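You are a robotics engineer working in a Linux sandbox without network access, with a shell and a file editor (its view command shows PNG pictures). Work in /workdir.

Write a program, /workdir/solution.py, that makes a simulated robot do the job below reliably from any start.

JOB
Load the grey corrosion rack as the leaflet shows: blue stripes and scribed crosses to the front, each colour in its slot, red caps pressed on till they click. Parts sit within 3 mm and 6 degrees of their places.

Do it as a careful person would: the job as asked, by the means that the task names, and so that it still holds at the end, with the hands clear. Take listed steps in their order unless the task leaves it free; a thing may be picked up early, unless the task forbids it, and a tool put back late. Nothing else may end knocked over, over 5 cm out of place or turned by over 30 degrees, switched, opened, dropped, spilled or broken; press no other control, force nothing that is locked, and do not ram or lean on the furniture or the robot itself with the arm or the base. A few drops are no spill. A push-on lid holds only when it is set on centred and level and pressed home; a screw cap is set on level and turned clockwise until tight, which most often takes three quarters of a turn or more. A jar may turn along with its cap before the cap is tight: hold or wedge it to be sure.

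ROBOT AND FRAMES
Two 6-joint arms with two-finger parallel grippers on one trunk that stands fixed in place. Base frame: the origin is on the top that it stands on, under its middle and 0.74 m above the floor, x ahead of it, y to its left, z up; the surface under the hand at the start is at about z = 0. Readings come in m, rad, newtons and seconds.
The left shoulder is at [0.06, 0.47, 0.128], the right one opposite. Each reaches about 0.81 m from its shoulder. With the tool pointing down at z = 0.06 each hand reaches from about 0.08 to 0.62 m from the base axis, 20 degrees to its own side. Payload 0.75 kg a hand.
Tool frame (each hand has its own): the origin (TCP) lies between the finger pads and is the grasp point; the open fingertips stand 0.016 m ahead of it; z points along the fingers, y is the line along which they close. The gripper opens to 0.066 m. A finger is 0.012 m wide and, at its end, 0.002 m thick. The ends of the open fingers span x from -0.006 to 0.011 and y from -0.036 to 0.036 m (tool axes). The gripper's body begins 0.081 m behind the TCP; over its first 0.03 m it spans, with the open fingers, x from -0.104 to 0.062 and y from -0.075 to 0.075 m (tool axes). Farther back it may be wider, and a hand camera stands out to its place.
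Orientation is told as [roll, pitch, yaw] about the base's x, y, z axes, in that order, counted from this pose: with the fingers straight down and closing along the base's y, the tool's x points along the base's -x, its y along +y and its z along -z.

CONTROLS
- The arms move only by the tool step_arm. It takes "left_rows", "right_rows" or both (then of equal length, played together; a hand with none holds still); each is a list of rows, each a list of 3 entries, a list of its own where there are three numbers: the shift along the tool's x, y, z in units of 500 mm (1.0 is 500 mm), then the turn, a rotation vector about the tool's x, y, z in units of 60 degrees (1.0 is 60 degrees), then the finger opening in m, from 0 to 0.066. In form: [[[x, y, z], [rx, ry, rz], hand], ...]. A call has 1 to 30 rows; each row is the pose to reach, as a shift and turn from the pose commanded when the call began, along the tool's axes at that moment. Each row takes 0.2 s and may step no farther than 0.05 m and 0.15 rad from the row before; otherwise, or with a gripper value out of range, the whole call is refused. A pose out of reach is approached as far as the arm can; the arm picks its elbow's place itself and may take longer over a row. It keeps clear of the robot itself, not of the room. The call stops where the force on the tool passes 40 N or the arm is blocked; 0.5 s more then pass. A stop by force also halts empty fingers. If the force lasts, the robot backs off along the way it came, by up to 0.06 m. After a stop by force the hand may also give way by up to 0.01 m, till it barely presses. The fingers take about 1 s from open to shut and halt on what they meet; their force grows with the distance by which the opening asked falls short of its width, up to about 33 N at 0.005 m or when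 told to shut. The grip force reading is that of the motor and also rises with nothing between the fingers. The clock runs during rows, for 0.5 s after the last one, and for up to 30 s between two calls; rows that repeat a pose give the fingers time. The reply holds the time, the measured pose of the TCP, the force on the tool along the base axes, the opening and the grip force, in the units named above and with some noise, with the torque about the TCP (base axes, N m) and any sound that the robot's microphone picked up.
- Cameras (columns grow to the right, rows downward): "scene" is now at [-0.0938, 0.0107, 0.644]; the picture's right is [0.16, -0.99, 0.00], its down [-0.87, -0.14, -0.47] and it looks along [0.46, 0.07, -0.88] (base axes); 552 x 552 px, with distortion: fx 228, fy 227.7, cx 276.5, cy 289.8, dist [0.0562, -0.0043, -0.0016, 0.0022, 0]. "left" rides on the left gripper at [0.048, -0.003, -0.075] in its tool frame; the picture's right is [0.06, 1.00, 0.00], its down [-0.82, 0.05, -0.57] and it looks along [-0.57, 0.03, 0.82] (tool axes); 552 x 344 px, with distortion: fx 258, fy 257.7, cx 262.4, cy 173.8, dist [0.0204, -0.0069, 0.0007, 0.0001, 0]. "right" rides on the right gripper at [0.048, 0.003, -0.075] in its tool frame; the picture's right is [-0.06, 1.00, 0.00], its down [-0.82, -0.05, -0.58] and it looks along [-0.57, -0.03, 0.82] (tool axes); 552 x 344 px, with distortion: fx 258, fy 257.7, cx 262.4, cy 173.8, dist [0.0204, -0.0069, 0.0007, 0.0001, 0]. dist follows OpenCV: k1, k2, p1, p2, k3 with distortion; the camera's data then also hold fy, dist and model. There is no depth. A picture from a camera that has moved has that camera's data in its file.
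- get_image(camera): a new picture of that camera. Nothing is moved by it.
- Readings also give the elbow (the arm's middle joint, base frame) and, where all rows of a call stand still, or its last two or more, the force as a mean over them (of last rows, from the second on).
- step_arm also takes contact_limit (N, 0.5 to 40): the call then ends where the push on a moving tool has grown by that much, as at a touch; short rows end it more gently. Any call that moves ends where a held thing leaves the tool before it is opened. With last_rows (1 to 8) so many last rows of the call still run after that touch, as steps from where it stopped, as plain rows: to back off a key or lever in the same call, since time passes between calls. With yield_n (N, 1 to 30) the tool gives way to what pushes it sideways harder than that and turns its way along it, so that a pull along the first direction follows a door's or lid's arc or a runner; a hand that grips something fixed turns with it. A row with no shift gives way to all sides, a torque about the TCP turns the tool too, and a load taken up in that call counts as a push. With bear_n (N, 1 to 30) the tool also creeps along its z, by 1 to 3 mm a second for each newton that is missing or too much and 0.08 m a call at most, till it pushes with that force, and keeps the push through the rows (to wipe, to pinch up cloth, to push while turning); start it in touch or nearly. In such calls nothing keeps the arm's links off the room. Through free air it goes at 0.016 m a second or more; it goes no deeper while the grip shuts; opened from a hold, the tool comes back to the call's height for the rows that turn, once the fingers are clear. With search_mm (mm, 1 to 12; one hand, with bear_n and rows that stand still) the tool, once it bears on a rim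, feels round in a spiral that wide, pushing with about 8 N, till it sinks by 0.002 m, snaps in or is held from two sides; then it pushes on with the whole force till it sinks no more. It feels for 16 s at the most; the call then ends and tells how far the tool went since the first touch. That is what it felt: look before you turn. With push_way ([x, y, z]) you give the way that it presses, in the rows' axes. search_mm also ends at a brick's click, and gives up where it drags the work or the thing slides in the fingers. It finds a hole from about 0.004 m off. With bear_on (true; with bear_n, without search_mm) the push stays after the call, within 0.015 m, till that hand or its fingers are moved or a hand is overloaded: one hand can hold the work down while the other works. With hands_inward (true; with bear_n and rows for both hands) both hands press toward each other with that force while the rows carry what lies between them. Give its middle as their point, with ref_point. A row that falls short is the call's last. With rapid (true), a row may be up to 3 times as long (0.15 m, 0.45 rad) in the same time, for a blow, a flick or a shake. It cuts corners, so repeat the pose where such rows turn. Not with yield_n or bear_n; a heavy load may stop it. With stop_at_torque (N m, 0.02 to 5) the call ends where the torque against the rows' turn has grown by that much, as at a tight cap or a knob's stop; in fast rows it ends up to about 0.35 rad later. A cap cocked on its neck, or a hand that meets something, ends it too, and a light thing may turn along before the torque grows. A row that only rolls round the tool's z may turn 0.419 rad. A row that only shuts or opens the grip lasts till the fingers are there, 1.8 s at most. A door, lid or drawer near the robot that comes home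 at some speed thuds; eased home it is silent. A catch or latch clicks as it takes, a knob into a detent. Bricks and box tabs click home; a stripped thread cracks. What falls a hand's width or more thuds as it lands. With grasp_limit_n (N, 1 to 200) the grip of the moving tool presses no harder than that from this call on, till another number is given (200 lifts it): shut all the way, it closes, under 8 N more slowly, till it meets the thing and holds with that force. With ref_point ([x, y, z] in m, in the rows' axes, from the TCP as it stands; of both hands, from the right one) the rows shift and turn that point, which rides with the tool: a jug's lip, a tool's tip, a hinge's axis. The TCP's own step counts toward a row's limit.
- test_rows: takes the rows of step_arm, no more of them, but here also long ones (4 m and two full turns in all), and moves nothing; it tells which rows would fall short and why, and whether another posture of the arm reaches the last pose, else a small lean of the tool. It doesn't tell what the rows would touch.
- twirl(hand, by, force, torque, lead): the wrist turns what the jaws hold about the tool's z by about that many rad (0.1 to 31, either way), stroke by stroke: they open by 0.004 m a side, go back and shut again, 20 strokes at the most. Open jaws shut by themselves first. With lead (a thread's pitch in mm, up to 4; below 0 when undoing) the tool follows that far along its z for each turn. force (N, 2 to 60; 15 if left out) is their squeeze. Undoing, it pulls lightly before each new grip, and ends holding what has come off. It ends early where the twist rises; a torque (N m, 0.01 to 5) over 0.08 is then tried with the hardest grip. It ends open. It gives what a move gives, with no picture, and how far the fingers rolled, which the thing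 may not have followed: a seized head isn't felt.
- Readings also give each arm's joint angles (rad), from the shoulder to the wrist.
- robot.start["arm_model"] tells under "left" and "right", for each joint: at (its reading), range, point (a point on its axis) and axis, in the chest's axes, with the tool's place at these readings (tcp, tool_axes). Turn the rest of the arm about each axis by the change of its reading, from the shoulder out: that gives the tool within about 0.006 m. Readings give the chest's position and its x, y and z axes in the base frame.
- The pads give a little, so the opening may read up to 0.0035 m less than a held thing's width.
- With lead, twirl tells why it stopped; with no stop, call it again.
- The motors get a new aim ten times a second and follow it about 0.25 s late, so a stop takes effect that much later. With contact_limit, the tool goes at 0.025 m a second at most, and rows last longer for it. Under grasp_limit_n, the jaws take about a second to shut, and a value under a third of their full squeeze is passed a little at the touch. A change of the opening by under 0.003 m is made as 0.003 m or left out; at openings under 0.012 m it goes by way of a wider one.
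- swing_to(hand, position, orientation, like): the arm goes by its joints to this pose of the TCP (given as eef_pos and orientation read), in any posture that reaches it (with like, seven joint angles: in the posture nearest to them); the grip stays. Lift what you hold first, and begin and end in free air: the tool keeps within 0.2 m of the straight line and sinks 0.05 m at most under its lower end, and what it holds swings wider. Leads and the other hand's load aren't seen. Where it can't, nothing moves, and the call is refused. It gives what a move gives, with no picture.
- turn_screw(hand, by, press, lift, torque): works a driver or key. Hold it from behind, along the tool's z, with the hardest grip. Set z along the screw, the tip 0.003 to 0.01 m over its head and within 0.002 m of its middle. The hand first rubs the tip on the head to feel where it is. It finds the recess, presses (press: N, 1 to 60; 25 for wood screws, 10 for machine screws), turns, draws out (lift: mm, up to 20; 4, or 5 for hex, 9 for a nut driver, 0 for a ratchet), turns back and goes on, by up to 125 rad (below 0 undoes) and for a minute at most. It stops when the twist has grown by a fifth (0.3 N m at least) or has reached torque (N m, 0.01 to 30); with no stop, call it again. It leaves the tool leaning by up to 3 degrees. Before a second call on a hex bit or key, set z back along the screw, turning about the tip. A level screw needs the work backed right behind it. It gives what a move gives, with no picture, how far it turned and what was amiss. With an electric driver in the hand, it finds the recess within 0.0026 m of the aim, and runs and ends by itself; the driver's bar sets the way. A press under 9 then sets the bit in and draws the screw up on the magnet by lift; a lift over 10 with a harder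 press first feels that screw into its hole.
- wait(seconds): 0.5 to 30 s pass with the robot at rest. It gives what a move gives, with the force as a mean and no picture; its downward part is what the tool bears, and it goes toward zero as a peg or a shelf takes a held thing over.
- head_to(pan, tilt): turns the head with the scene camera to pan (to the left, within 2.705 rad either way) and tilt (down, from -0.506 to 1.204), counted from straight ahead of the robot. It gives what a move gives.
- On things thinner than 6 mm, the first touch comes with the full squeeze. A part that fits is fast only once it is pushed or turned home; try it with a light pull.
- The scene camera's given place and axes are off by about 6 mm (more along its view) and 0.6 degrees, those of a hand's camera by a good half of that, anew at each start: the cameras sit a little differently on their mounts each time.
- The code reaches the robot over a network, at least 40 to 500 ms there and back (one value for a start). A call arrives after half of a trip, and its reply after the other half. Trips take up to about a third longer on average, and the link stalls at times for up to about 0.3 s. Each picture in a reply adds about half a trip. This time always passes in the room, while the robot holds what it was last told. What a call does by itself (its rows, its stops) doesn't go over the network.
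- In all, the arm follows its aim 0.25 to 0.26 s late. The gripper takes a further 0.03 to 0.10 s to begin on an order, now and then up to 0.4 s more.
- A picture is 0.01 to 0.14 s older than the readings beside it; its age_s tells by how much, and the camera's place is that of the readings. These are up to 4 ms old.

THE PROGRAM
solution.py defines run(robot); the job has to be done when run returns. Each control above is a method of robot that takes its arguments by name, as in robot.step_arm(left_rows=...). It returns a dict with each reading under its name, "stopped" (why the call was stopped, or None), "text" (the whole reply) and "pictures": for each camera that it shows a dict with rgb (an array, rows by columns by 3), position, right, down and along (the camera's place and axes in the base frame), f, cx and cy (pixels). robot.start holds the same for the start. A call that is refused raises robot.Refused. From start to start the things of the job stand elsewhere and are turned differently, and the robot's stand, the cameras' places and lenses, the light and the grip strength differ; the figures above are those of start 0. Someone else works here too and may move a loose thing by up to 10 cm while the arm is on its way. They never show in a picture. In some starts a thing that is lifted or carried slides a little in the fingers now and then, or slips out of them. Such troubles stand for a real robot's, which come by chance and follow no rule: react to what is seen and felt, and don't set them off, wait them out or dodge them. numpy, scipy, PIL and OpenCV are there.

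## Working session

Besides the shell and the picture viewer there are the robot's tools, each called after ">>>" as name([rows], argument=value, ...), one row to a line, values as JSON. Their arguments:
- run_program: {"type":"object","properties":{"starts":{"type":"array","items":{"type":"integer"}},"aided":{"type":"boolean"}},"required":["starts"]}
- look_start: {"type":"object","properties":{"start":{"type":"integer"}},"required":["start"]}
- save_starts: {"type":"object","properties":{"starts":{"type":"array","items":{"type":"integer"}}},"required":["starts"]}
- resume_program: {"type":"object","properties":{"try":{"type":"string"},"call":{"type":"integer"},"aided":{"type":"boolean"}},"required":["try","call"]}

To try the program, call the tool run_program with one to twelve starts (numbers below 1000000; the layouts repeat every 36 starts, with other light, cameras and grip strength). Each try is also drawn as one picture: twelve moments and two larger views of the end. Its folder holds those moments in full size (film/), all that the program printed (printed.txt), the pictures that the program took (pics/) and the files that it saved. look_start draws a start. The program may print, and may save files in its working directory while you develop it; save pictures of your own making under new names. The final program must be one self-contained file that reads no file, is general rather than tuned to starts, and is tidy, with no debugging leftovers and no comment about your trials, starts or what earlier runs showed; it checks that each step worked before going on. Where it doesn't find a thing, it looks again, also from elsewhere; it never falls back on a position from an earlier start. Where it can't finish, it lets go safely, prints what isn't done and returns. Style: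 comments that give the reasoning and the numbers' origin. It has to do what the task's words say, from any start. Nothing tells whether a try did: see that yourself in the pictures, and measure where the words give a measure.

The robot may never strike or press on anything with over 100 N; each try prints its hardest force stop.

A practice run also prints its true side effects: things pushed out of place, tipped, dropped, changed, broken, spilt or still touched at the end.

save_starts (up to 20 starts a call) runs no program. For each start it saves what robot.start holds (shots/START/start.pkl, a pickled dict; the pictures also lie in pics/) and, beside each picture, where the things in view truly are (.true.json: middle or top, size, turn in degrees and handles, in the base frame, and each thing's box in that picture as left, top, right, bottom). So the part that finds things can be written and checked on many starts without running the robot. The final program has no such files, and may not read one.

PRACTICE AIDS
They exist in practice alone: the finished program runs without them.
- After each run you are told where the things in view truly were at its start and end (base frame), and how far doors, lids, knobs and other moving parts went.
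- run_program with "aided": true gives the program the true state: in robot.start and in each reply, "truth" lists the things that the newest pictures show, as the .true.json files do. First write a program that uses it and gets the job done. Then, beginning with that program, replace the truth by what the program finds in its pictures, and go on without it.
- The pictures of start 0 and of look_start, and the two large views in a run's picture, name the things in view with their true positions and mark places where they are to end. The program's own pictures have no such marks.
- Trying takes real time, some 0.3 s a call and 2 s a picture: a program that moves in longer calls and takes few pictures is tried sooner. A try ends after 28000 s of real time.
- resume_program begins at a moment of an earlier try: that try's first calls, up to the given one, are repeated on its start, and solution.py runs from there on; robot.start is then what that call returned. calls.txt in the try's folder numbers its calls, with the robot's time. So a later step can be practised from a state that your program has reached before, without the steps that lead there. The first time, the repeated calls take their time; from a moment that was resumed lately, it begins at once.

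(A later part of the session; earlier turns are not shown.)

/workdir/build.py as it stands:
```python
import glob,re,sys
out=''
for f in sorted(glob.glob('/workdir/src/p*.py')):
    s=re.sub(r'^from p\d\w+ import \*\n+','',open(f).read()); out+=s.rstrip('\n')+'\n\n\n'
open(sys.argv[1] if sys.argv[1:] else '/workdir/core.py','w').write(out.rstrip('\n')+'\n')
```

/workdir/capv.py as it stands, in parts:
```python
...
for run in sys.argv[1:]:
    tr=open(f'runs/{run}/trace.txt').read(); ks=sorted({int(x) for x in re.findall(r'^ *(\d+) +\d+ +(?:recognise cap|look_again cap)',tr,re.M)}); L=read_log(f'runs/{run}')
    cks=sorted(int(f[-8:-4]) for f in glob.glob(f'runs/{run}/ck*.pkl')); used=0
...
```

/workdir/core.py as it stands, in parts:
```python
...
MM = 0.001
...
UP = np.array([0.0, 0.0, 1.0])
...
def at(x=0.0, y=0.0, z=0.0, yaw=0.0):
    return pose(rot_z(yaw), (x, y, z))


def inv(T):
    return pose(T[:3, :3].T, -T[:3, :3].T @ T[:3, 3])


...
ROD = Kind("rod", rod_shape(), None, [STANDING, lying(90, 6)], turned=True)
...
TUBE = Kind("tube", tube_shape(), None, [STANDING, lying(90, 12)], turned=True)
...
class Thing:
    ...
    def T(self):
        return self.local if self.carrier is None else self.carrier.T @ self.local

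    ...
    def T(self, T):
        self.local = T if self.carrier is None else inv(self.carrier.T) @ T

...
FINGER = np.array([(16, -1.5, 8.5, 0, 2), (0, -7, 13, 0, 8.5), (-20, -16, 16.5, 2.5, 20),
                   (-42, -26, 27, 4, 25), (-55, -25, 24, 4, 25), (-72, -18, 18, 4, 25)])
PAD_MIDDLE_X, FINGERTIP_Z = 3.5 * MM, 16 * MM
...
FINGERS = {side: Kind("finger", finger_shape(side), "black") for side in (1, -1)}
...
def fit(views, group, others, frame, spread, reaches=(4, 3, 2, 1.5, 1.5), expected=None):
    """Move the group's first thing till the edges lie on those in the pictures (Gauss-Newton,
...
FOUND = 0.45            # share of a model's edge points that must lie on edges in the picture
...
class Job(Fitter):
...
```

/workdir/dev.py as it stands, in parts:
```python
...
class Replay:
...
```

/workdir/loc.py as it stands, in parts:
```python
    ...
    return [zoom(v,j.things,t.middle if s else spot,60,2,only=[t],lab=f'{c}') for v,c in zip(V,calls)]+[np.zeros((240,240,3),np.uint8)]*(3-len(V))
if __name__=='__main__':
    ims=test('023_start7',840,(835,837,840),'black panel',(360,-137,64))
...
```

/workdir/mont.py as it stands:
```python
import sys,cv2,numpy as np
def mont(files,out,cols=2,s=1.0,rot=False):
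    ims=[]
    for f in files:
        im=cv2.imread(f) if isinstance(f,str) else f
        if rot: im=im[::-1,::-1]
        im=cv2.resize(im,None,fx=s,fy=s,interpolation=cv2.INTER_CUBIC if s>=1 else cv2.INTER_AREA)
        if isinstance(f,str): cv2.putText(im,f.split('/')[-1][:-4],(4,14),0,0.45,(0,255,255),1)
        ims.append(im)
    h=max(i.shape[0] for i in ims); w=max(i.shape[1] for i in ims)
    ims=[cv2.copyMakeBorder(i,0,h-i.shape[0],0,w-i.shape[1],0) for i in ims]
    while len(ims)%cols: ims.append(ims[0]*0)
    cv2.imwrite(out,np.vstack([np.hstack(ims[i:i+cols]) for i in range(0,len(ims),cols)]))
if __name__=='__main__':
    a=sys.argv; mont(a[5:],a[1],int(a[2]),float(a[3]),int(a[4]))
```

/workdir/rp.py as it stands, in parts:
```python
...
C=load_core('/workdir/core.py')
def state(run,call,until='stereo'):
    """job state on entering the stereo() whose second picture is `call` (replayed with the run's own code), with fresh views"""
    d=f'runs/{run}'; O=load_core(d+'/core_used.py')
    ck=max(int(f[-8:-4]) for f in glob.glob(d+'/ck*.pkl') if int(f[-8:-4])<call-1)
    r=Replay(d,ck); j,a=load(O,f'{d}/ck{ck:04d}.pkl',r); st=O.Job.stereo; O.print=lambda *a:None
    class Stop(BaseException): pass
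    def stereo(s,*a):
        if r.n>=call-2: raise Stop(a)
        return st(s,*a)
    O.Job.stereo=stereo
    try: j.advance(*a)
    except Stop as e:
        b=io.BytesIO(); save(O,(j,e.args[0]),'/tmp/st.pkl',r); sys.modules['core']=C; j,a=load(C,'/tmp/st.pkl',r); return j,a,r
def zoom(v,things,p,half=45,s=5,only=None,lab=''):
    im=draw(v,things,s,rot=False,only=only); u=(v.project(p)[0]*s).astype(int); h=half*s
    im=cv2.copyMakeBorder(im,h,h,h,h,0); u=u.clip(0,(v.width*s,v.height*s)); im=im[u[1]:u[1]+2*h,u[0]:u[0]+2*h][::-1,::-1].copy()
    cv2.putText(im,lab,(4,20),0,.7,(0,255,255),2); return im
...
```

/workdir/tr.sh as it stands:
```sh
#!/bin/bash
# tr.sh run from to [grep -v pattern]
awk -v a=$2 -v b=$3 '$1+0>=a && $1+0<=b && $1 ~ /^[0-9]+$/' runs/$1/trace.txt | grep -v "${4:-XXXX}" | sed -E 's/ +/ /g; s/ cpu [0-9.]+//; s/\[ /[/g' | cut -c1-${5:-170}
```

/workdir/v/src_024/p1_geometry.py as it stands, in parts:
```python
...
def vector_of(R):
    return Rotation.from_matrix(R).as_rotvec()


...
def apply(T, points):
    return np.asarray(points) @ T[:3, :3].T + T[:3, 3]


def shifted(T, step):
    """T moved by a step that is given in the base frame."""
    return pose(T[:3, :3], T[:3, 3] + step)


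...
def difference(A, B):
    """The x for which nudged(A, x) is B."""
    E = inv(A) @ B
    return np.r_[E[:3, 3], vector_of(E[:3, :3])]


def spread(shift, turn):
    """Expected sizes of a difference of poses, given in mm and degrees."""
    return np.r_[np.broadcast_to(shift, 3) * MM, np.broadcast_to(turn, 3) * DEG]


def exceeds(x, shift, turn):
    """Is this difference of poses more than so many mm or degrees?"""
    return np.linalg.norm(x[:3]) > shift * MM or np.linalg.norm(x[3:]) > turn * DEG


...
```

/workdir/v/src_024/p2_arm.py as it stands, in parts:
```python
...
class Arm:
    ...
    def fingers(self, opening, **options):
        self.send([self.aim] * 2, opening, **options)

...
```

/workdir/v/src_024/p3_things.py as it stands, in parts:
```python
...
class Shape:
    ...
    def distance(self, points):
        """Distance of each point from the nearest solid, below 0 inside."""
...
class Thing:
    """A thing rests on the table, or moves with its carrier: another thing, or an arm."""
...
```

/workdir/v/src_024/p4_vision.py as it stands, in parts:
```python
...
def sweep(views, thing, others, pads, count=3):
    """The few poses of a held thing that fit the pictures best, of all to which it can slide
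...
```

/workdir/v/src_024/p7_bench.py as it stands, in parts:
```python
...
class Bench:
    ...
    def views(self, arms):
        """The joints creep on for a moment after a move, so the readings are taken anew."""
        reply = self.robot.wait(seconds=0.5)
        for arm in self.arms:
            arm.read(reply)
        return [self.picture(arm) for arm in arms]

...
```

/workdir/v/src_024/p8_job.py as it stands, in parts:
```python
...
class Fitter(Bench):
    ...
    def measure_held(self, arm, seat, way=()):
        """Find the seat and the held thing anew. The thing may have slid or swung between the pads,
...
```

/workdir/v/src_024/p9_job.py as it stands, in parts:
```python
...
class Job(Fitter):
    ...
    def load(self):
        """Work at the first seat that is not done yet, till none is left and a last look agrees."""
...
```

```bash
cd /workdir && ./tr.sh 024_start8 105 145 'fit\|recogn\|choose\|RECOVER' 130 | head -50; echo; ./tr.sh 024_start35 610 660 'fit\|recogn\|choose\|RECOVER' 150 | head -40
```

```text
 105 189 line [0.1 -0.3 -2. ] 6mrad gap 11.6 
 106 191 line [1.9 3.5 12.5] 24mrad gap 11.6 
 107 194 line [-0.6 -1.4 -6.3] 13mrad gap 11.6 
 110 195 measure_held -> False
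 111 197 line [-0.7 -1.3 -5.4] 7mrad gap 11.6 
 112 199 line [0. -1.8 -4. ] 8mrad gap 11.6 
 113 200 line [0.3 -0.8 -1.3] 5mrad gap 11.6 
 114 203 line [1. 0. -4.1] 5mrad gap 11.6 
 115 205 line [2.3 3.1 11.4] 22mrad gap 11.6 
 116 208 line [0.3 -0.3 -5.2] 8mrad gap 11.6 
 119 209 measure_held -> False
 120 211 line [-0.8 -1.1 -4.8] 11mrad gap 11.6 
 121 213 line [0.3 -0.1 0.6] 4mrad gap 11.6 
 122 216 line [-0.8 -1.4 -5.4] 10mrad gap 11.6 
 123 218 line [1.6 3.6 11.1] 23mrad gap 11.6 
 124 220 line [0.5 -0.9 -2.6] 9mrad gap 11.6 
 127 221 measure_held -> False
 127 221 PRINT Trying again, as the rod has slid in the fingers.
 128 223 fingers 0 -> 11.6
 128 223 MOVE right rod [428. 129. 56.] -> [427. 129. 23.] cost 0.1 (g0.0 pick 0.0 put 0.1) slant 53 cam low open 30 depth 26 q 0 
 132 226 measure_held -> True
 132 226 PRINT Trying again, as the rod has slid in the fingers.
 133 228 fingers 0 -> 11.6
 133 228 MOVE right rod [427. 128. 56.] -> [427. 129. 23.] cost 4.1 (g0.0 pick 0.0 put 0.1) slant 52 cam low open 30 depth 26 q 0 
 137 230 measure_held -> False
 138 233 line [-0.5 -0.4 1. ] 7mrad gap 11.6 
 139 236 line [0.2 -1.2 -6.6] 12mrad gap 11.6 
 140 238 line [1.1 -0.1 0.4] 5mrad gap 11.6 
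 143 239 measure_held -> False
 145 242 fingers 30 -> 30.5

 610 1080 fingers 66 -> 65.9
 611 1081 fingers 28 -> 28.0
 614 1086 look_again yellow panel -> True
 615 1088 line [-1. 0.8 -0.8] 8mrad gap 28.0 ~
 616 1090 line [-1.5 1.2 -1.5] 9mrad gap 28.0 
 617 1092 line [-0.4 -0.5 0.3] 3mrad gap 28.0 
 618 1093 fingers 0 -> 1.0
 619 1095 line [-0.8 0.1 0.2] 2mrad gap 1.0 ~
 620 1097 !! step_arm stopped in row 4 (left hand): the held thing left the tool; the commanded pose is now the measured one None
 620 1097 PRINT Trying again, as the left arm was stopped: stopped in row 4 (left hand): the held thing left the tool; the commanded pose is now the m
 622 1100 fingers 0 -> 0.0
 628 1116 fingers 66 -> 65.5
 636 1127 make_out yellow panel 0.81 [342.5 152.9 58.2] [0.08, -0.22, 0.97] seat askew
 636 1127 look_round yellow panel -> True
 636 1127 track_down yellow panel -> True
 636 1127 relocate -> None
 636 1127 MOVE left yellow panel [314. 216. 14.] -> [341. -13. 30.] cost 3.1 (g0.1 pick 0.0 put 3.1) slant 10 cam low open 28 depth 5 q [-0.7 0. 2.1 -
 638 1139 fingers 28 -> 27.4
 641 1142 look_again yellow panel -> True
 642 1144 line [-0.3 -0.1 -0.2] 2mrad gap 27.4 ~
 643 1146 line [0. 0. 0.8] 4mrad gap 27.4 
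 644 1148 fingers 0 -> 1.0
 645 1150 line [1.5 0.4 0.8] 9mrad gap 1.0 ~
 649 1155 measure_held -> False
 650 1158 line [1. 0.5 -0.8] 2mrad gap 1.0 
 651 1160 line [0.5 0. 0.4] 1mrad gap 1.0 
 652 1162 line [-0.4 0.5 -0.6] 3mrad gap 1.0 
 653 1164 line [-0.9 -2. 0.9] 9mrad gap 1.0 
 654 1166 line [-0.6 -0. 1.5] 2mrad gap 1.0 
 657 1167 measure_held -> False
 659 1171 fingers 28 -> 28.0
 660 1174 line [1.1 0.7 2.8] 8mrad gap 28.0 ~
```

```bash
cd /workdir && ./tr.sh 024_start7 495 530 'fit\|choose\|RECOVER' 150 | head -40; echo; ./tr.sh 024_start7 705 740 'fit\|recogn\|choose\|RECOVER' 150 | head -40; echo;  ./tr.sh 024_start5 570 590 'fit\|recogn\|choose\|RECOVER' 150 | head -30;  ./tr.sh 024_start9 628 680 'fit\|recogn\|choose\|RECOVER' 150 | head -40
```

```text
 496 844 sits red panel 0.75 askew True
 499 848 sits red panel 0.95 askew False
 499 848 verify red panel -> None
 499 848 MOVE right red panel [285. -77. 30.] -> [350. -197. 30.] cost 2.9 (g1.0 pick 0.0 put 1.9) slant 0 cam high open 16 depth 7 q [0.9 0.6 1.2 0.3
 501 862 fingers 16 -> 15.7
 504 868 look_again red panel -> False
 504 868 PRINT Trying again, as the red panel is not where it was.
 509 882 fingers 66 -> 65.5
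 517 896 inspect red panel -> False
 517 896 recognise red panel 0.98 [371.1 -90.4 24. ] [-1. 0.2 -0. ]
 526 915 recognise red panel 0.88 [307.9 -0.7 24. ] [-0. -1. 0.]
 526 915 recognise red panel 0.62 [300.6 -95.5 24. ] [0. 1. 0.]
 526 915 recognise red panel 0.73 [328.8 -119.5 24. ] [-0.2 1. 0. ]
 526 915 make_out red panel 0.59 [298.6 -75.5 65.3] [0.37, -0.0, 0.93] seat
 526 915 look_round red panel -> True
 526 915 track_down red panel -> True
 526 915 relocate -> None
 526 915 MOVE right red panel [285. -75. 30.] -> [350. -196. 30.] cost 3.0 (g0.1 pick 0.1 put 2.9) slant 10 cam low open 28 depth 5 q [0.8 0.5 1.4 0.4
 527 927 fingers 28 -> 27.6
 530 932 look_again red panel -> True

 705 1228 line [0.7 -0.2 1. ] 2mrad gap 28.0 ~
 708 1229 sits yellow panel 0.53 askew False
 708 1229 verify yellow panel -> None
 708 1229 MOVE left red panel [213. 253. 15.] -> [284. -77. 29.] cost 1.2 (g0.2 pick 0.0 put 0.9) slant 20 cam low open 28 depth 15 q [-0.9 -0.4 2.5 -
 710 1234 fingers 28 -> 28.0
 713 1239 look_again red panel -> True
 713 1239 PRINT Trying again, as the red panel lies otherwise than it seemed.
 713 1239 MOVE left red panel [209. 259. 15.] -> [284. -77. 29.] cost 1.5 (g0.6 pick 0.2 put 0.8) slant 30 cam low open 28 depth 9 q [-0.8 -0.5 2.7 -0
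 714 1241 fingers 28 -> 28.0
 717 1244 look_again red panel -> True
 718 1246 line [-0.3 -1.3 0.2] 5mrad gap 28.0 ~
 719 1248 line [-0.8 0.5 -1.5] 9mrad gap 28.0 
 720 1249 fingers 0 -> 1.0
 721 1252 line [-0.6 0.3 -0.5] 2mrad gap 1.0 ~
 725 1256 measure_held -> True
 725 1256 PRINT Trying again, as the red panel has slid in the fingers.
 726 1259 fingers 0 -> 1.0
 726 1259 MOVE left red panel [293. -84. 67.] -> [285. -76. 29.] cost 4.8 (g0.0 pick 0.0 put 0.8) slant 30 cam low open 28 depth 9 q 0 [-1. 0.6 1.2 -0
 730 1262 measure_held -> False
 731 1265 line [0.1 0.9 0.9] 4mrad gap 1.0 
 732 1267 line [0.8 -0.5 0.3] 4mrad gap 1.0 
 733 1268 line [-0.1 0.8 -0.2] 3mrad gap 1.0 
 734 1271 line [-0.2 -1. 1.6] 4mrad gap 1.0 
 735 1272 line [-0.8 1.3 -0.2] 4mrad gap 1.0 
 736 1275 line [-1.1 -0.7 0.5] 5mrad gap 1.0 
 739 1276 measure_held -> False

 571 933 fingers 28 -> 27.6
 574 938 look_again red panel -> True
 575 940 line [-0.7 0. -1.3] 3mrad gap 27.6 ~
 576 942 line [-0.4 -0.4 -0.7] 2mrad gap 27.6 
 577 944 fingers 0 -> 0.9
 578 946 line [-0.6 -0.1 -0.5] 6mrad gap 0.9 ~
 583 955 measure_held -> True
 583 955 PRINT Trying again, as the red panel has slid in the fingers.
 584 957 fingers 0 -> 0.9
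 584 957 MOVE left red panel [362. 4. 50.] -> [354. 5. 30.] cost 5.7 (g0.0 pick 0.0 put 1.7) slant 40 cam low open 28 depth 7 q 0 [-0.8 0.4 1.5 -0.7 0
 588 962 measure_held -> False
 589 964 line [1.1 0.1 -1.1] 6mrad gap 0.9 
 590 966 line [-0.9 -0.4 0.3] 6mrad gap 0.9 
 628 1026 sits red panel 0.78 askew False
 628 1026 verify red panel -> None
 628 1026 MOVE left black panel [396. 294. 14.] -> [288. -15. 30.] cost 0.9 (g0.1 pick 0.1 put 0.7) slant 10 cam low open 28 depth 9 q [-0.4 0.1 1.9 -
 629 1028 fingers 28 -> 28.0
 632 1033 look_again black panel -> True
 633 1034 line [-0. 0.4 -0. ] 3mrad gap 28.0 ~
 634 1036 line [-0.3 -0.4 -0. ] 4mrad gap 28.0 
 635 1038 fingers 0 -> 1.1
 636 1040 line [-0.9 1.5 -0.3] 9mrad gap 1.1 ~
 640 1044 measure_held -> True
 641 1047 line [1.1 -1.3 8.4] 17mrad gap 1.1 
 642 1049 line [1. 0.9 3.4] 1mrad gap 1.1 
 643 1050 line [1.3 0.3 3. ] 4mrad gap 1.1 
 644 1052 line [1.8 -1. 3.2] 9mrad gap 1.1 
 645 1053 line [1.8 -0. 2.6] 6mrad gap 1.1 
 646 1056 line [11.4 2.7 6. ] 26mrad gap 1.4 
 647 1058 line [3.4 -3. 10. ] 25mrad gap 1.1 
 648 1061 line [15.5 4.6 12.6] 38mrad gap 1.7 
 649 1063 line [-5.8 -2.1 -2. ] 8mrad gap 1.1 
 652 1064 measure_held -> True
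 652 1064 PRINT Trying again, as the black panel has slid in the fingers.
 653 1066 fingers 0 -> 1.1
 653 1066 MOVE left black panel [304. -22. 47.] -> [288. -16. 29.] cost 1.8 (g0.0 pick 0.0 put 1.8) slant 3 cam low open 28 depth 7 q 0 [-1. 0.7 0.8 -
 657 1070 measure_held -> True
 658 1072 line [0.3 0.2 -2.1] 6mrad gap 1.1 
 659 1074 line [0.8 0. -0.8] 2mrad gap 1.1 
 660 1076 line [-0.2 -0.9 1.2] 6mrad gap 1.1 
 661 1079 line [2. 1.1 -0.7] 16mrad gap 1.1 
 664 1080 measure_held -> False
 666 1083 fingers 28 -> 28.0
 666 1083 line [-6. 2. -59.7] 0mrad gap 28.0 ~
 666 1083 PRINT Trying again, as the left arm cannot reach that far.
 670 1101 fingers 66 -> 66.1
 674 1106 sits cap 0.81 askew False
 674 1106 verify cap -> None
 674 1106 sits funnel 0.70 askew False
 674 1106 verify funnel -> None
 674 1106 sits funnel 0.00 askew False
 677 1111 sits funnel 0.51 askew False
 677 1111 verify funnel -> None
```

```bash
cd /workdir && ./tr.sh 024_start8 90 105 'fit\|recogn\|choose\|RECOVER' 130 | head -50; cat > hz.py <<'E'
"""hz.py run:call ... : replay the state at the stereo pair ending at `call`, run measure_held with the current code, draw zooms."""
from rp import *
ims=[]
for a in sys.argv[1:]:
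    if a[0]=='-': continue
    run,call=a.split(':'); call=int(call)
    j,(arm,seat),r=state(run,call)
    t=arm.held; before=t.local; V=[]
    st=C.Job.stereo
    def stereo(s,*a):
        out=st(s,*a); V[:]=out[0]; return out
    C.Job.stereo=stereo; t0=time.process_time()
    try: m=j.measure_held(arm,seat)
    except C.Trouble as e: m=e
    C.Job.stereo=st
    d=t.local@C.inv(before); pad=np.array([C.PAD_MIDDLE_X,0,.008])
    print(a,t,'gap %.1f'%(arm.gap*1e3),m,'shift at pad',((C.apply(d,pad)-pad)*1e3).round(1),'turn',np.degrees(C.vector_of(d[:3,:3])).round(1),'down in tool',(-arm.T[2,:3]).round(2),'cpu %.1f'%(time.process_time()-t0))
    ims+=[zoom(V[0],j.things,t.middle,120,2,only=[t],lab=a),cv2.resize(zoom(V[1],j.things,t.middle,60,4,only=[t]),(480,480))]
if '-q' not in sys.argv: mont(ims,'v/a.png',4,.75)
E
python hz.py 024_start9:640 024_start9:652 024_start8:110 024_start5:583 024_start7:725 024_start5:96
```

```text
 90 164 measure_held -> False
 91 166 line [0.6 3.7 11.7] 25mrad gap 11.3 
 92 168 line [0.5 3.3 11.6] 24mrad gap 11.3 
 93 170 line [0.2 2.8 11.6] 20mrad gap 11.3 
 94 171 line [0.4 2.9 11.6] 20mrad gap 11.3 
 95 173 line [0.8 3.1 11.6] 22mrad gap 11.3 
 96 177 line [4.4 6.8 24.7] 50mrad gap 11.6 
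 97 178 line [-1. 0.5 -1.3] 4mrad gap 11.6 
 100 180 measure_held -> False
 101 182 line [-0.8 -2.4 -7. ] 20mrad gap 11.6 
 102 184 line [-1.3 -2.8 -8.1] 15mrad gap 11.6 
 103 185 line [-0.4 -1.2 -0.8] 9mrad gap 11.6 
 104 186 line [-0.5 -0.9 -0.6] 8mrad gap 11.6 
 105 189 line [0.1 -0.3 -2. ] 6mrad gap 11.6 
024_start9:640 black panel gap 1.1 True shift at pad [ 1.   0.7 11. ] turn [-1.1 -7.5 -0.5] down in tool [0.2 0.2 1. ] cpu 0.5Traceback (most recent call last):
  File "/workdir/hz.py", line 7, in <module>
    j,(arm,seat),r=state(run,call)
                   ~~~~~^^^^^^^^^^
  File "/workdir/rp.py", line 15, in state
    try: j.advance(*a)
         ~~~~~~~~~^^^^
  File "runs/024_start9/core_used.py", line 2508, in advance
    self.carry_out(plan)
    ~~~~~~~~~~~~~~^^^^^^
  File "runs/024_start9/core_used.py", line 2268, in carry_out
    self.insert(arm, seat, place)
    ~~~~~~~~~~~^^^^^^^^^^^^^^^^^^
  File "runs/024_start9/core_used.py", line 2208, in insert
    raise Trouble(f"the {thing} has slid in the fingers")
core.Trouble: the black panel has slid in the fingers
```

```bash
cd /workdir && sed -i 's/state(run,call)$/state(run,call-1)/' hz.py && python hz.py 024_start9:640 024_start9:652 024_start8:90 024_start5:583 024_start7:725 024_start5:96
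```

```text
024_start9:640 black panel gap 1.1 True shift at pad [-4.7 -0.1  6.5] turn [-0.3 -0.2 -0.2] down in tool [0.2 0.2 1. ] cpu 0.6
024_start9:652 black panel gap 1.1 True shift at pad [ 1.   0.7 11. ] turn [-1.1 -7.5 -0.5] down in tool [0.2 0.2 1. ] cpu 0.5
024_start8:90 rod gap 11.3 False shift at pad [1.2 0.3 3. ] turn [ 0.2  0.4 -0.2] down in tool [0.7 0.  0.7] cpu 0.4
024_start5:583 red panel gap 0.9 True shift at pad [ 9.5 -0.  11.8] turn [ 0.2 -0.3  0.1] down in tool [0.6 0.1 0.8] cpu 0.6
024_start7:725 red panel gap 1.0 True shift at pad [-6.4  0.2  4.6] turn [0.1 0.1 0. ] down in tool [0.5 0.2 0.9] cpu 0.6
024_start5:96 rod gap 6.7 False shift at pad [ 0.5 -0.6 -0.1] turn [-0.2 -2.4  0.2] down in tool [0.7 0.  0.7] cpu 0.3
```

View /workdir/v/a.png

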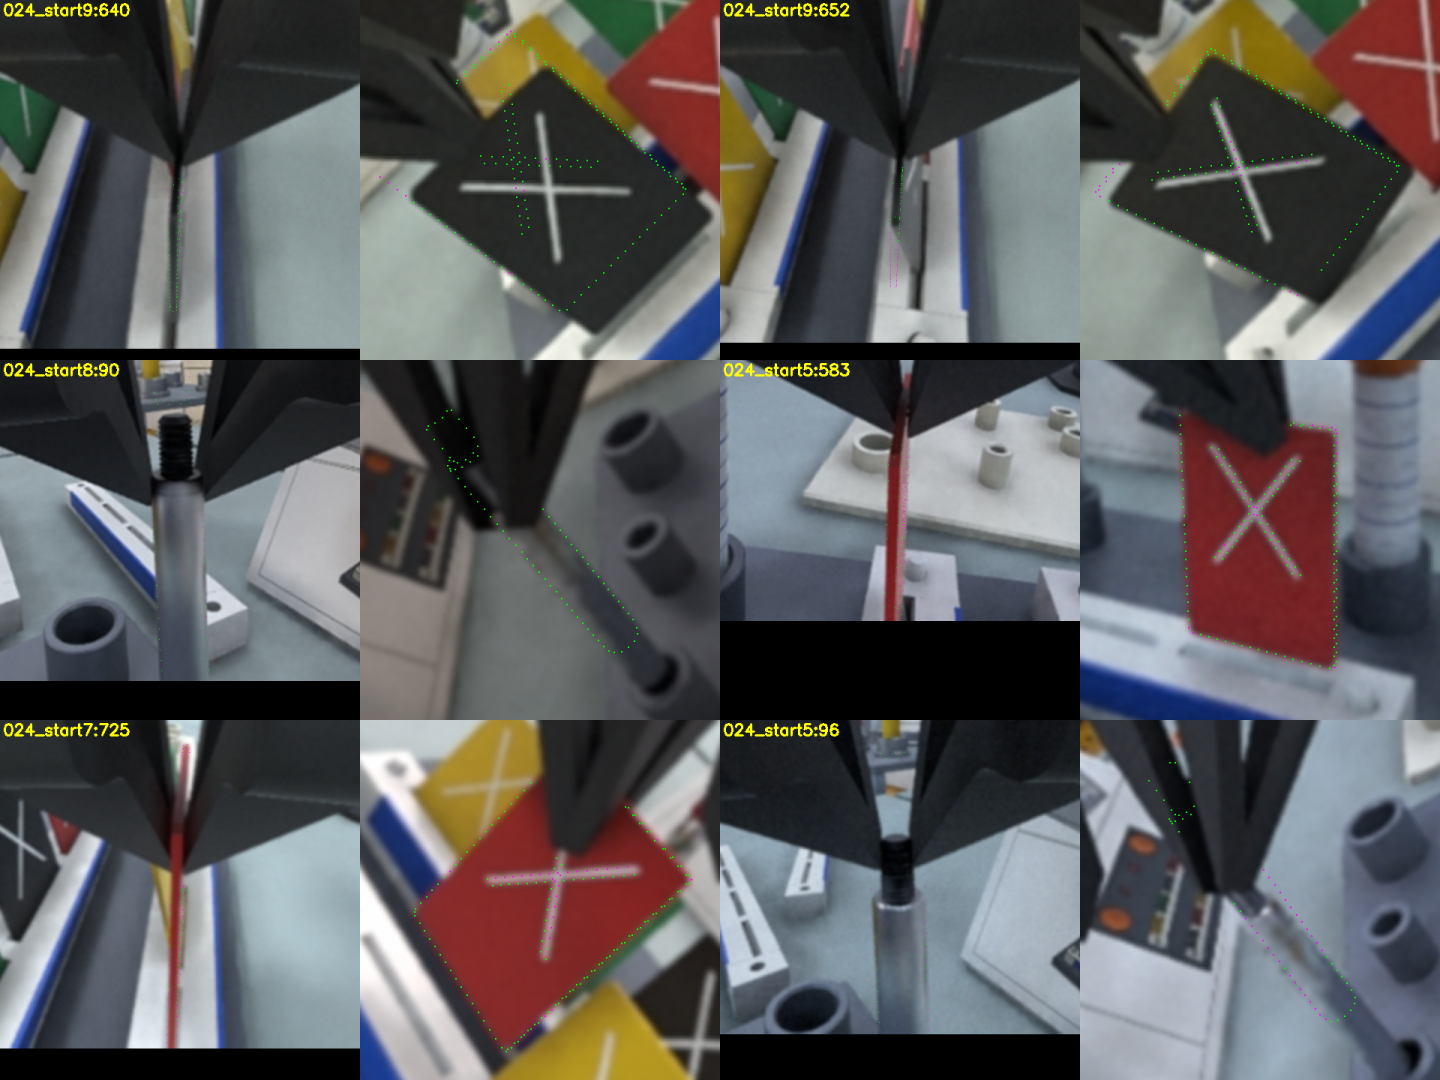

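```bash
cd /workdir && sed -n '1,/^def search/p' src/p4*
```

```text
from p3_things import *


# ----------------------------------------------------------------------------------------------
# Pictures: colours, and fitting the models' edges to them
# ----------------------------------------------------------------------------------------------

PANEL_COLOURS = ("red", "yellow", "green", "black")


def ramp(x, low, high):
    return np.clip((x - low) / (high - low), 0, 1)


class View:
    def __init__(self, picture):
        self.height, self.width = picture["rgb"].shape[:2]
        self.focal = np.array([picture["f"], picture.get("fy", picture["f"])])
        self.centre = np.array([picture["cx"], picture["cy"]])
        self.distortion = np.array(picture.get("dist", np.zeros(5)), float)
        U, _, V = np.linalg.svd(np.c_[picture["right"], picture["down"], picture["along"]])
        self.T = pose(U @ V, picture["position"])
        self.rgb = cv2.GaussianBlur(picture["rgb"].astype(np.float32), (0, 0), 0.7)
        self.dx = cv2.Sobel(self.rgb, -1, 1, 0, scale=1 / 8)
        self.dy = cv2.Sobel(self.rgb, -1, 0, 1, scale=1 / 8)
        self.free = np.ones((self.height, self.width), bool)
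        self.colours, self.layers = {}, {}
        self.limbs = []             # parts of the other arm, which may hide things

    @property
    def eye(self):
        return self.T[:3, 3]

    def pixels(self, points):
        """Pixels of points given in the camera's frame."""
        x, y = np.clip(points[:, :2] / points[:, 2:].clip(1e-3), -2, 2).T
        k1, k2, p1, p2, k3 = self.distortion
        r = x * x + y * y
        gain = 1 + r * (k1 + r * (k2 + r * k3))
        return np.stack([x * gain + 2 * p1 * x * y + p2 * (r + 2 * x * x),
                         y * gain + 2 * p2 * x * y + p1 * (r + 2 * y * y)], 1) * self.focal + self.centre

    def project(self, points):
        return self.pixels(apply(inv(self.T), np.reshape(points, (-1, 3))))

    def rays(self, uv):
        K = np.array([[self.focal[0], 0, self.centre[0]], [0, self.focal[1], self.centre[1]], UP])
        xy = cv2.undistortPoints(np.array(uv, float).reshape(-1, 1, 2), K, self.distortion)[:, 0]
        return np.c_[xy, np.ones(len(xy))] @ self.T[:3, :3].T

    def on_level(self, uv, z):
        """Where the pixels' rays meet the level z."""
        rays = self.rays(uv)
        return self.eye + rays * (z - self.eye[2]) / rays[:, 2:].clip(None, -1e-3)

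    def lookup(self, image, uv):
        u, v = np.round(uv[..., 0]).astype(int), np.round(uv[..., 1]).astype(int)
        return image[v.clip(0, self.height - 1), u.clip(0, self.width - 1)]

    def sees(self, uv, border=2):
        inside = (uv >= border) & (uv < (self.width - 1 - border, self.height - 1 - border))
        return inside.all(-1) & self.lookup(self.free, uv)

    def paint(self, hulls, grow=0):
        """Mask of the convex bodies with these corner points."""
        mask = np.zeros((self.height, self.width), np.uint8)
        for corners in hulls:
            points = apply(inv(self.T), corners)
            if points[:, 2].max() > 0.01:
                outline = cv2.convexHull(np.round(self.pixels(points) * 8).astype(np.int32))
                cv2.fillConvexPoly(mask, outline, 1, shift=3)
        if grow:
            mask = cv2.dilate(mask, cv2.getStructuringElement(cv2.MORPH_ELLIPSE, (2 * grow + 1,) * 2))
        return mask > 0

    def covered_by(self, things, grow=0):
        return self.paint([apply(t.T, hull) for t in things for hull in t.shape.hulls], grow)

    def without(self, things):
        """This picture with the things blanked out."""
        view = copy(self)
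        view.free, view.layers = self.free & ~self.covered_by(things, 1), {}
        return view

    def mask_fingers(self, tcp, gap, grow):
        hulls = []
        for side in (1, -1):
            sections = [[(x, side * (gap / 2 + y), s[0]) for x in s[1:3] for y in s[3:5]]
                        for s in FINGER * MM]
            hulls += [apply(tcp, a + b) for a, b in zip(sections, sections[1:])]
        self.free = ~self.paint(hulls, grow)

    def set_colours(self, table):
        """Colours are judged as ratios to the table's, which takes out cast and exposure.
        The bounds lie between the clusters that the things' pixels form in these ratios."""
        r, g, b = np.moveaxis(np.log((self.rgb + 4) / (table + 4)), -1, 0).astype(np.float32)
        u, v, light = r - g, g - b, np.log((self.rgb.sum(-1) + 12) / (table.sum() + 12))
        c = self.colours
        c["red"] = ramp(u, 0.25, 0.65) * ramp(0.45 * u - v, -0.1, 0.05)
        c["orange"] = ramp(u - 0.2 * v, 0.27, 0.4) * ramp(v - 0.45 * u, 0, 0.15) * ramp(u + v, 0.7, 1.1)
        c["yellow"] = ramp(v, 0.5, 0.9) * ramp(-u, -0.5, -0.38)
        c["green"] = ramp(-u, 0.15, 0.45) * ramp(v, 0, 0.15)
        c["blue"] = ramp(-v, 0.22, 0.4)
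        c["black"] = ramp(-light, 0.8, 1.2) * ramp(-np.hypot(u, v), -0.55, -0.4)
        c["grey"] = ramp(-v, 0.025, 0.07) * ramp(-light, 0.08, 0.25) * ramp(light, -1.5, -1.2)
        c["cream"] = ramp(u + v, 0.06, 0.12) * ramp(-u - v, -0.4, -0.3) * ramp(light, -0.3, -0.1)
        c["white"] = ramp(light, -0.1, 0.4)
        c["bright"] = ramp(light, 0.12, 0.28)
        c["panel"] = np.max([c[name] for name in PANEL_COLOURS], 0)
        c["wood or panel"] = np.maximum(c["panel"], ramp(u + v, 0.2, 0.4) * ramp(-light, 0.2, 0.5))

    def edges_of(self, thing, others):
        """The thing's edge points that show: in the base frame, as pixels, and their normals."""
        T = thing.T
        points, tangents = thing.shape.edges(apply(inv(T), self.eye))
        points, tangents = apply(T, points), tangents @ T[:3, :3].T
        uv = self.project(points)
        shown = self.sees(uv) & ((points - self.eye) @ self.T[:3, 2] > 0.02)
        way = thing.middle - self.eye
        reach = thing.shape.radius / np.linalg.norm(way)
        for other in {thing, *others, *self.limbs}:
            to_other = other.middle - self.eye
            if angle(way, to_other) < 1.5 * (reach + other.shape.radius / np.linalg.norm(to_other)):
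                back = inv(other.T)
                shown[shown] = ~other.shape.hides(apply(back, points[shown]), apply(back, self.eye))
        along = self.project(points[shown] + tangents[shown] * 1e-4) - uv[shown]
        along /= np.linalg.norm(along, axis=1, keepdims=True) + 1e-12
        return points[shown], uv[shown], along[:, ::-1] * (1, -1)

    def unexplained(self, things):
        """Mask of the sharp edges that none of the things accounts for."""
        flat = [t for t in things if t.kind in (RACK, TRAY)]
        known = self.covered_by([t for t in things + self.limbs if t not in flat], 3).astype(np.uint8)
        for thing in flat:
            for spot in self.edges_of(thing, things)[1]:
                cv2.circle(known, tuple(spot.astype(int).tolist()), 5, 1, -1)
        sharp = (np.sqrt((self.dx ** 2 + self.dy ** 2).mean(-1)) > 5) & (known == 0)
        return cv2.morphologyEx(sharp.astype(np.uint8), cv2.MORPH_CLOSE, np.ones((5, 5))) > 0

    def match(self, uv, normals, reach):
        """For each edge point: how far along its normal the picture's edge lies, and a weight."""
        offsets = np.arange(-reach - 1, reach + 1.01, 0.5)
        spots = uv[:, None] + offsets[:, None] * normals[:, None]
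        slope = 0
        for k in (-1, 0, 1):
            grid = (spots + k * normals[:, None, ::-1] * (1, -1)).astype(np.float32)
            for image, n in ((self.dx, normals[:, None, :1]), (self.dy, normals[:, None, 1:])):
                slope = slope + cv2.remap(image, grid, None, cv2.INTER_LINEAR) * n / 3
        slope = np.sqrt((slope ** 2).mean(-1)) * self.sees(spots, 1)
        before, mid, after = slope[:, :-2], slope[:, 1:-1], slope[:, 2:]
        peak = (mid >= before) & (mid > after) & (before > 0) & (after > 0)
        best = (peak * mid / (mid + 6) * np.exp(-(offsets[1:-1] / reach) ** 2)).argmax(1)
        peak, a, b, c = (x[np.arange(len(best)), best] for x in (peak, before, mid, after))
        miss = offsets[best + 1] + 0.25 * (a - c) / np.minimum(a - 2 * b + c, -1e-6)
        # The grain gives slopes of up to about 1.5 grey levels a pixel.
        return miss * peak, peak * (b > 1.5) * b * b / (b * b + 9)

    def evidence(self, colour, blur):
        """Four images for correlation: edge direction (doubled angle) and the colour's slope."""
        if (colour, blur) not in self.layers:
            power = (self.dx ** 2 + self.dy ** 2).mean(-1) + 1e-6
            weight = 1 / ((np.sqrt(power) + 3) * np.sqrt(power))
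            layers = [(self.dx ** 2 - self.dy ** 2).mean(-1) * weight,
                      (2 * self.dx * self.dy).mean(-1) * weight]
            for order in ((1, 0), (0, 1)):
                layers.append(cv2.Sobel(self.colours[colour], cv2.CV_32F, *order, scale=3 / 8)
                              if colour else 0 * weight)
            image = np.dstack(layers).astype(np.float32) * self.free[..., None]
            self.layers[colour, blur] = cv2.GaussianBlur(image, (0, 0), blur) * np.float32(blur ** 0.5)
        return self.layers[colour, blur]

    def best_shift(self, group, others, reach):
        """The shift in the picture that lays the group's edges best on it, and a score."""
        found = [self.edges_of(thing, others) for thing in group]
        uv, normals = np.vstack([f[1] for f in found]), np.vstack([f[2] for f in found])
        if len(uv) < 8:
            return 0.0, np.zeros(2)
        # On the outline, the thing's colour has to grow towards the inside.
        mask = self.covered_by(group).astype(np.float32)
        inward = self.lookup(mask, uv + 2 * normals) - self.lookup(mask, uv - 2 * normals)
        nx, ny = normals.T
        spots = np.round(uv).astype(int)
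        low, size = spots.min(0), np.ptp(spots, axis=0) + 1
        kernel = np.zeros((size[1], size[0], 4), np.float32)
        np.add.at(kernel, tuple((spots - low).T[::-1]),
                  np.c_[nx * nx - ny * ny, 2 * nx * ny, inward * nx, inward * ny] / (len(uv) + 10))
        image = self.evidence(group[0].colour, int(1 + size.max() / 130))
        image = cv2.copyMakeBorder(image, *[reach] * 4, cv2.BORDER_CONSTANT)
        window = image[low[1]:low[1] + size[1] + 2 * reach, low[0]:low[0] + size[0] + 2 * reach]
        _, score, _, spot = cv2.minMaxLoc(cv2.matchTemplate(window, kernel, cv2.TM_CCORR))
        return score, np.array(spot, float) - reach


def search(view, group, others, reach, yaws=(0,)):
```

```bash
cd /workdir && python pa.py <<'E'
@@ 8
        thing, frame, guesses = arm.held, correction @ arm.T, []
...
        arm.tied = inv(arm.T) @ frame
====
        thing, frame, guesses = arm.held, correction @ arm.T, []
        expected = frame @ inv(arm.tied) @ thing.local
        # The hand's own camera sees much of the thing in front of the fingers.
        views[0].free = np.ones_like(views[0].free)
        views[0].limbs += [Thing(FINGERS[side], frame @ at(y=side * (arm.gap / 2 + 1.5 * MM))) for side in FINGERS]
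        down = frame[2, 1] * frame[:3, 1] - UP
        for step in [*np.outer(np.arange(0, slide(thing.kind), 15 * MM), down), *way]:
            thing.T = shifted(expected, step)
            guesses += sweep(views, thing, self.things, frame @ at(PAD_MIDDLE_X, 0, 8 * MM))
        results = [(FOUND - 0.1, False, expected)]
        for thing.T in [expected] + guesses:
            far = exceeds(difference(expected, thing.T), 6, 8)
            share = fit(views, [thing], self.things, frame, spread((3, 0.6, 3), (0.7, 4, 0.7)),
                        expected=None if far else expected)[0]
            moved = exceeds(difference(expected, thing.T), 4, 5)
            results.append((share - 0.08 * moved - 0.3 * (not clasped(thing, frame, arm.gap)), moved, thing.T))
        self.results = results
        _, moved, thing.T = max(results, key=lambda result: result[0])
@@ 8
class Fitter(Bench):
====
def clasped(thing, tool, gap):
    """Does the thing touch the fingers' inner faces at this opening, without sticking in them?"""
    faces = np.array([(x, side * inner, z) for side in (1, -1) for z in range(-20, 17, 2)
                      for low, high, inner in [[np.interp(z, FINGER[::-1, 0], c) for c in FINGER[::-1, 1:4].T]]
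                      for x in np.linspace(low, high, 6)]) * MM
    faces[:, 1] += np.repeat((1, -1), len(faces) // 2) * (gap + 0.7 * MM) / 2
    least = thing.shape.distance(apply(inv(thing.T) @ tool, faces)).reshape(2, -1).min(1)
    return abs(least.mean()) < 1.3 * MM


class Fitter(Bench):
@@ 6
Grasp = namedtuple(
====

def slide(kind):
    """How far a part can slide down between the pads and still be held."""
    return {ROD: 42, TUBE: 32}.get(kind, 22) * MM


Grasp = namedtuple(
E
cat > hs.py <<'E'
"""hs.py run ... : all measure_held calls of the runs (pickled states cached in v/hs), with the current code."""
from rp import *
import shutil
os.makedirs('v/hs',exist_ok=True)
def cases(run):
    out=[]; kind=None
    for l in open(f'runs/{run}/trace.txt'):
        w=l.split()
        if len(w)>4 and w[2]=='MOVE': kind=l.split('[')[0].split()[-1]
        if len(w)>3 and w[2]=='measure_held': out.append((int(w[0]),kind,w[4]))
    return out
def get(run,call):
    f=f'v/hs/{run}_{call}.pkl'
    if not os.path.exists(f): state(run,call-1); shutil.copy('/tmp/st.pkl',f)
    r=Replay(f'runs/{run}',call-3); sys.modules['core']=C; j,a=load(C,f,r); return j,a
def one(run,call):
    j,(arm,seat)=get(run,call); t=arm.held; before=t.local; V=[]
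    st=C.Job.stereo
    def stereo(s,*a):
        out=st(s,*a); V[:]=out[0]; return out
    C.Job.stereo=stereo; t0=time.process_time()
    try: m=j.measure_held(arm,seat)
    finally: C.Job.stereo=st
    R=j.results; stay=max([r[0] for r in R[1:] if not r[1]],default=0); mv=max([r for r in R if r[1]],key=lambda r:r[0],default=(0,0,R[0][2]))
    d=C.difference(R[0][2],mv[2]); e=C.difference(R[0][2],t.T)
    txt=f'{run}:{call} {t.kind.name} gap {arm.gap*1e3:.1f} {m} stay {stay:.2f} moved {mv[0]:.2f} by {(R[0][2][:3,:3]@d[:3]*1e3).round().astype(int)} {np.degrees(np.linalg.norm(d[3:])):.0f}deg; chosen {(R[0][2][:3,:3]@e[:3]*1e3).round(1)} {np.degrees(np.linalg.norm(e[3:])):.1f} cpu {time.process_time()-t0:.1f}'
    return j,t,V,m,stay,mv[0],txt
if __name__=='__main__':
    ims=[]; kinds=[a[1:] for a in sys.argv[1:] if a[0]=='+']
    for a in sys.argv[1:]:
        if a[0] in '-+': continue
        if ':' in a:
            run,call=a.split(':'); j,t,V,m,s,mv,txt=one(run,int(call)); print(txt,flush=True)
            ims+=[zoom(V[0],j.things,t.middle,120,2,only=[t],lab=a),cv2.resize(zoom(V[1],j.things,t.middle,60,4,only=[t]),(480,480))]
        else:
            for call,kind,was in cases(a):
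                if kinds and kind not in kinds: continue
                try: j,t,V,m,s,mv,txt=one(a,call)
                except Exception as e: print(a,call,'ERR',repr(e)[:80]); continue
                if '-a' in sys.argv or m or was!='False' or s-mv<.08 or s<.45: print(txt,'was',was,flush=True)
    if ims and '-q' not in sys.argv: mont(ims,'v/a.png',6,.5)
E
python hs.py 024_start9:640 024_start9:652 024_start8:90 024_start5:583 024_start7:725 024_start5:96 024_start9:90 024_start9:112 024_start8:110
```

```text
024_start9:640 panel gap 1.1 True stay 0.34 moved 0.72 by [ -2  -6 -19] 1deg; chosen [ -1.8  -5.7 -19.4] 1.5 cpu 0.8
024_start9:652 panel gap 1.1 True stay 0.39 moved 0.60 by [  0 -13 -12] 11deg; chosen [  0.2 -12.5 -11.8] 11.2 cpu 0.8
024_start8:90 rod gap 11.3 True stay 0.55 moved 0.57 by [  0   1 -20] 1deg; chosen [  0.2   1.1 -20.1] 0.8 cpu 0.7
024_start5:583 panel gap 0.9 True stay 0.44 moved 0.67 by [ -1  -1 -15] 1deg; chosen [ -1.3  -0.8 -15.3] 0.5 cpu 0.7
024_start7:725 panel gap 1.0 True stay 0.38 moved 0.67 by [ 0 -8 -1] 0deg; chosen [-0.  -7.9 -0.9] 0.2 cpu 0.7
024_start5:96 rod gap 6.7 True stay 0.18 moved 0.50 by [  0   2 -34] 2deg; chosen [  0.1   1.7 -33.5] 1.7 cpu 0.6
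024_start9:90 rod gap 6.7 True stay 0.18 moved 0.66 by [ -9  -8 -39] 8deg; chosen [ -9.   -7.6 -38.5] 7.8 cpu 0.6
024_start9:112 rod gap 6.7 False stay 0.18 moved 0.32 by [ 19  20 -32] 16deg; chosen [-0. -0. -0.] 0.0 cpu 0.6
024_start8:110 rod gap 11.6 True stay 0.56 moved 0.58 by [ -1  -2 -13] 2deg; chosen [ -0.8  -1.9 -12.6] 1.8 cpu 0.7
```

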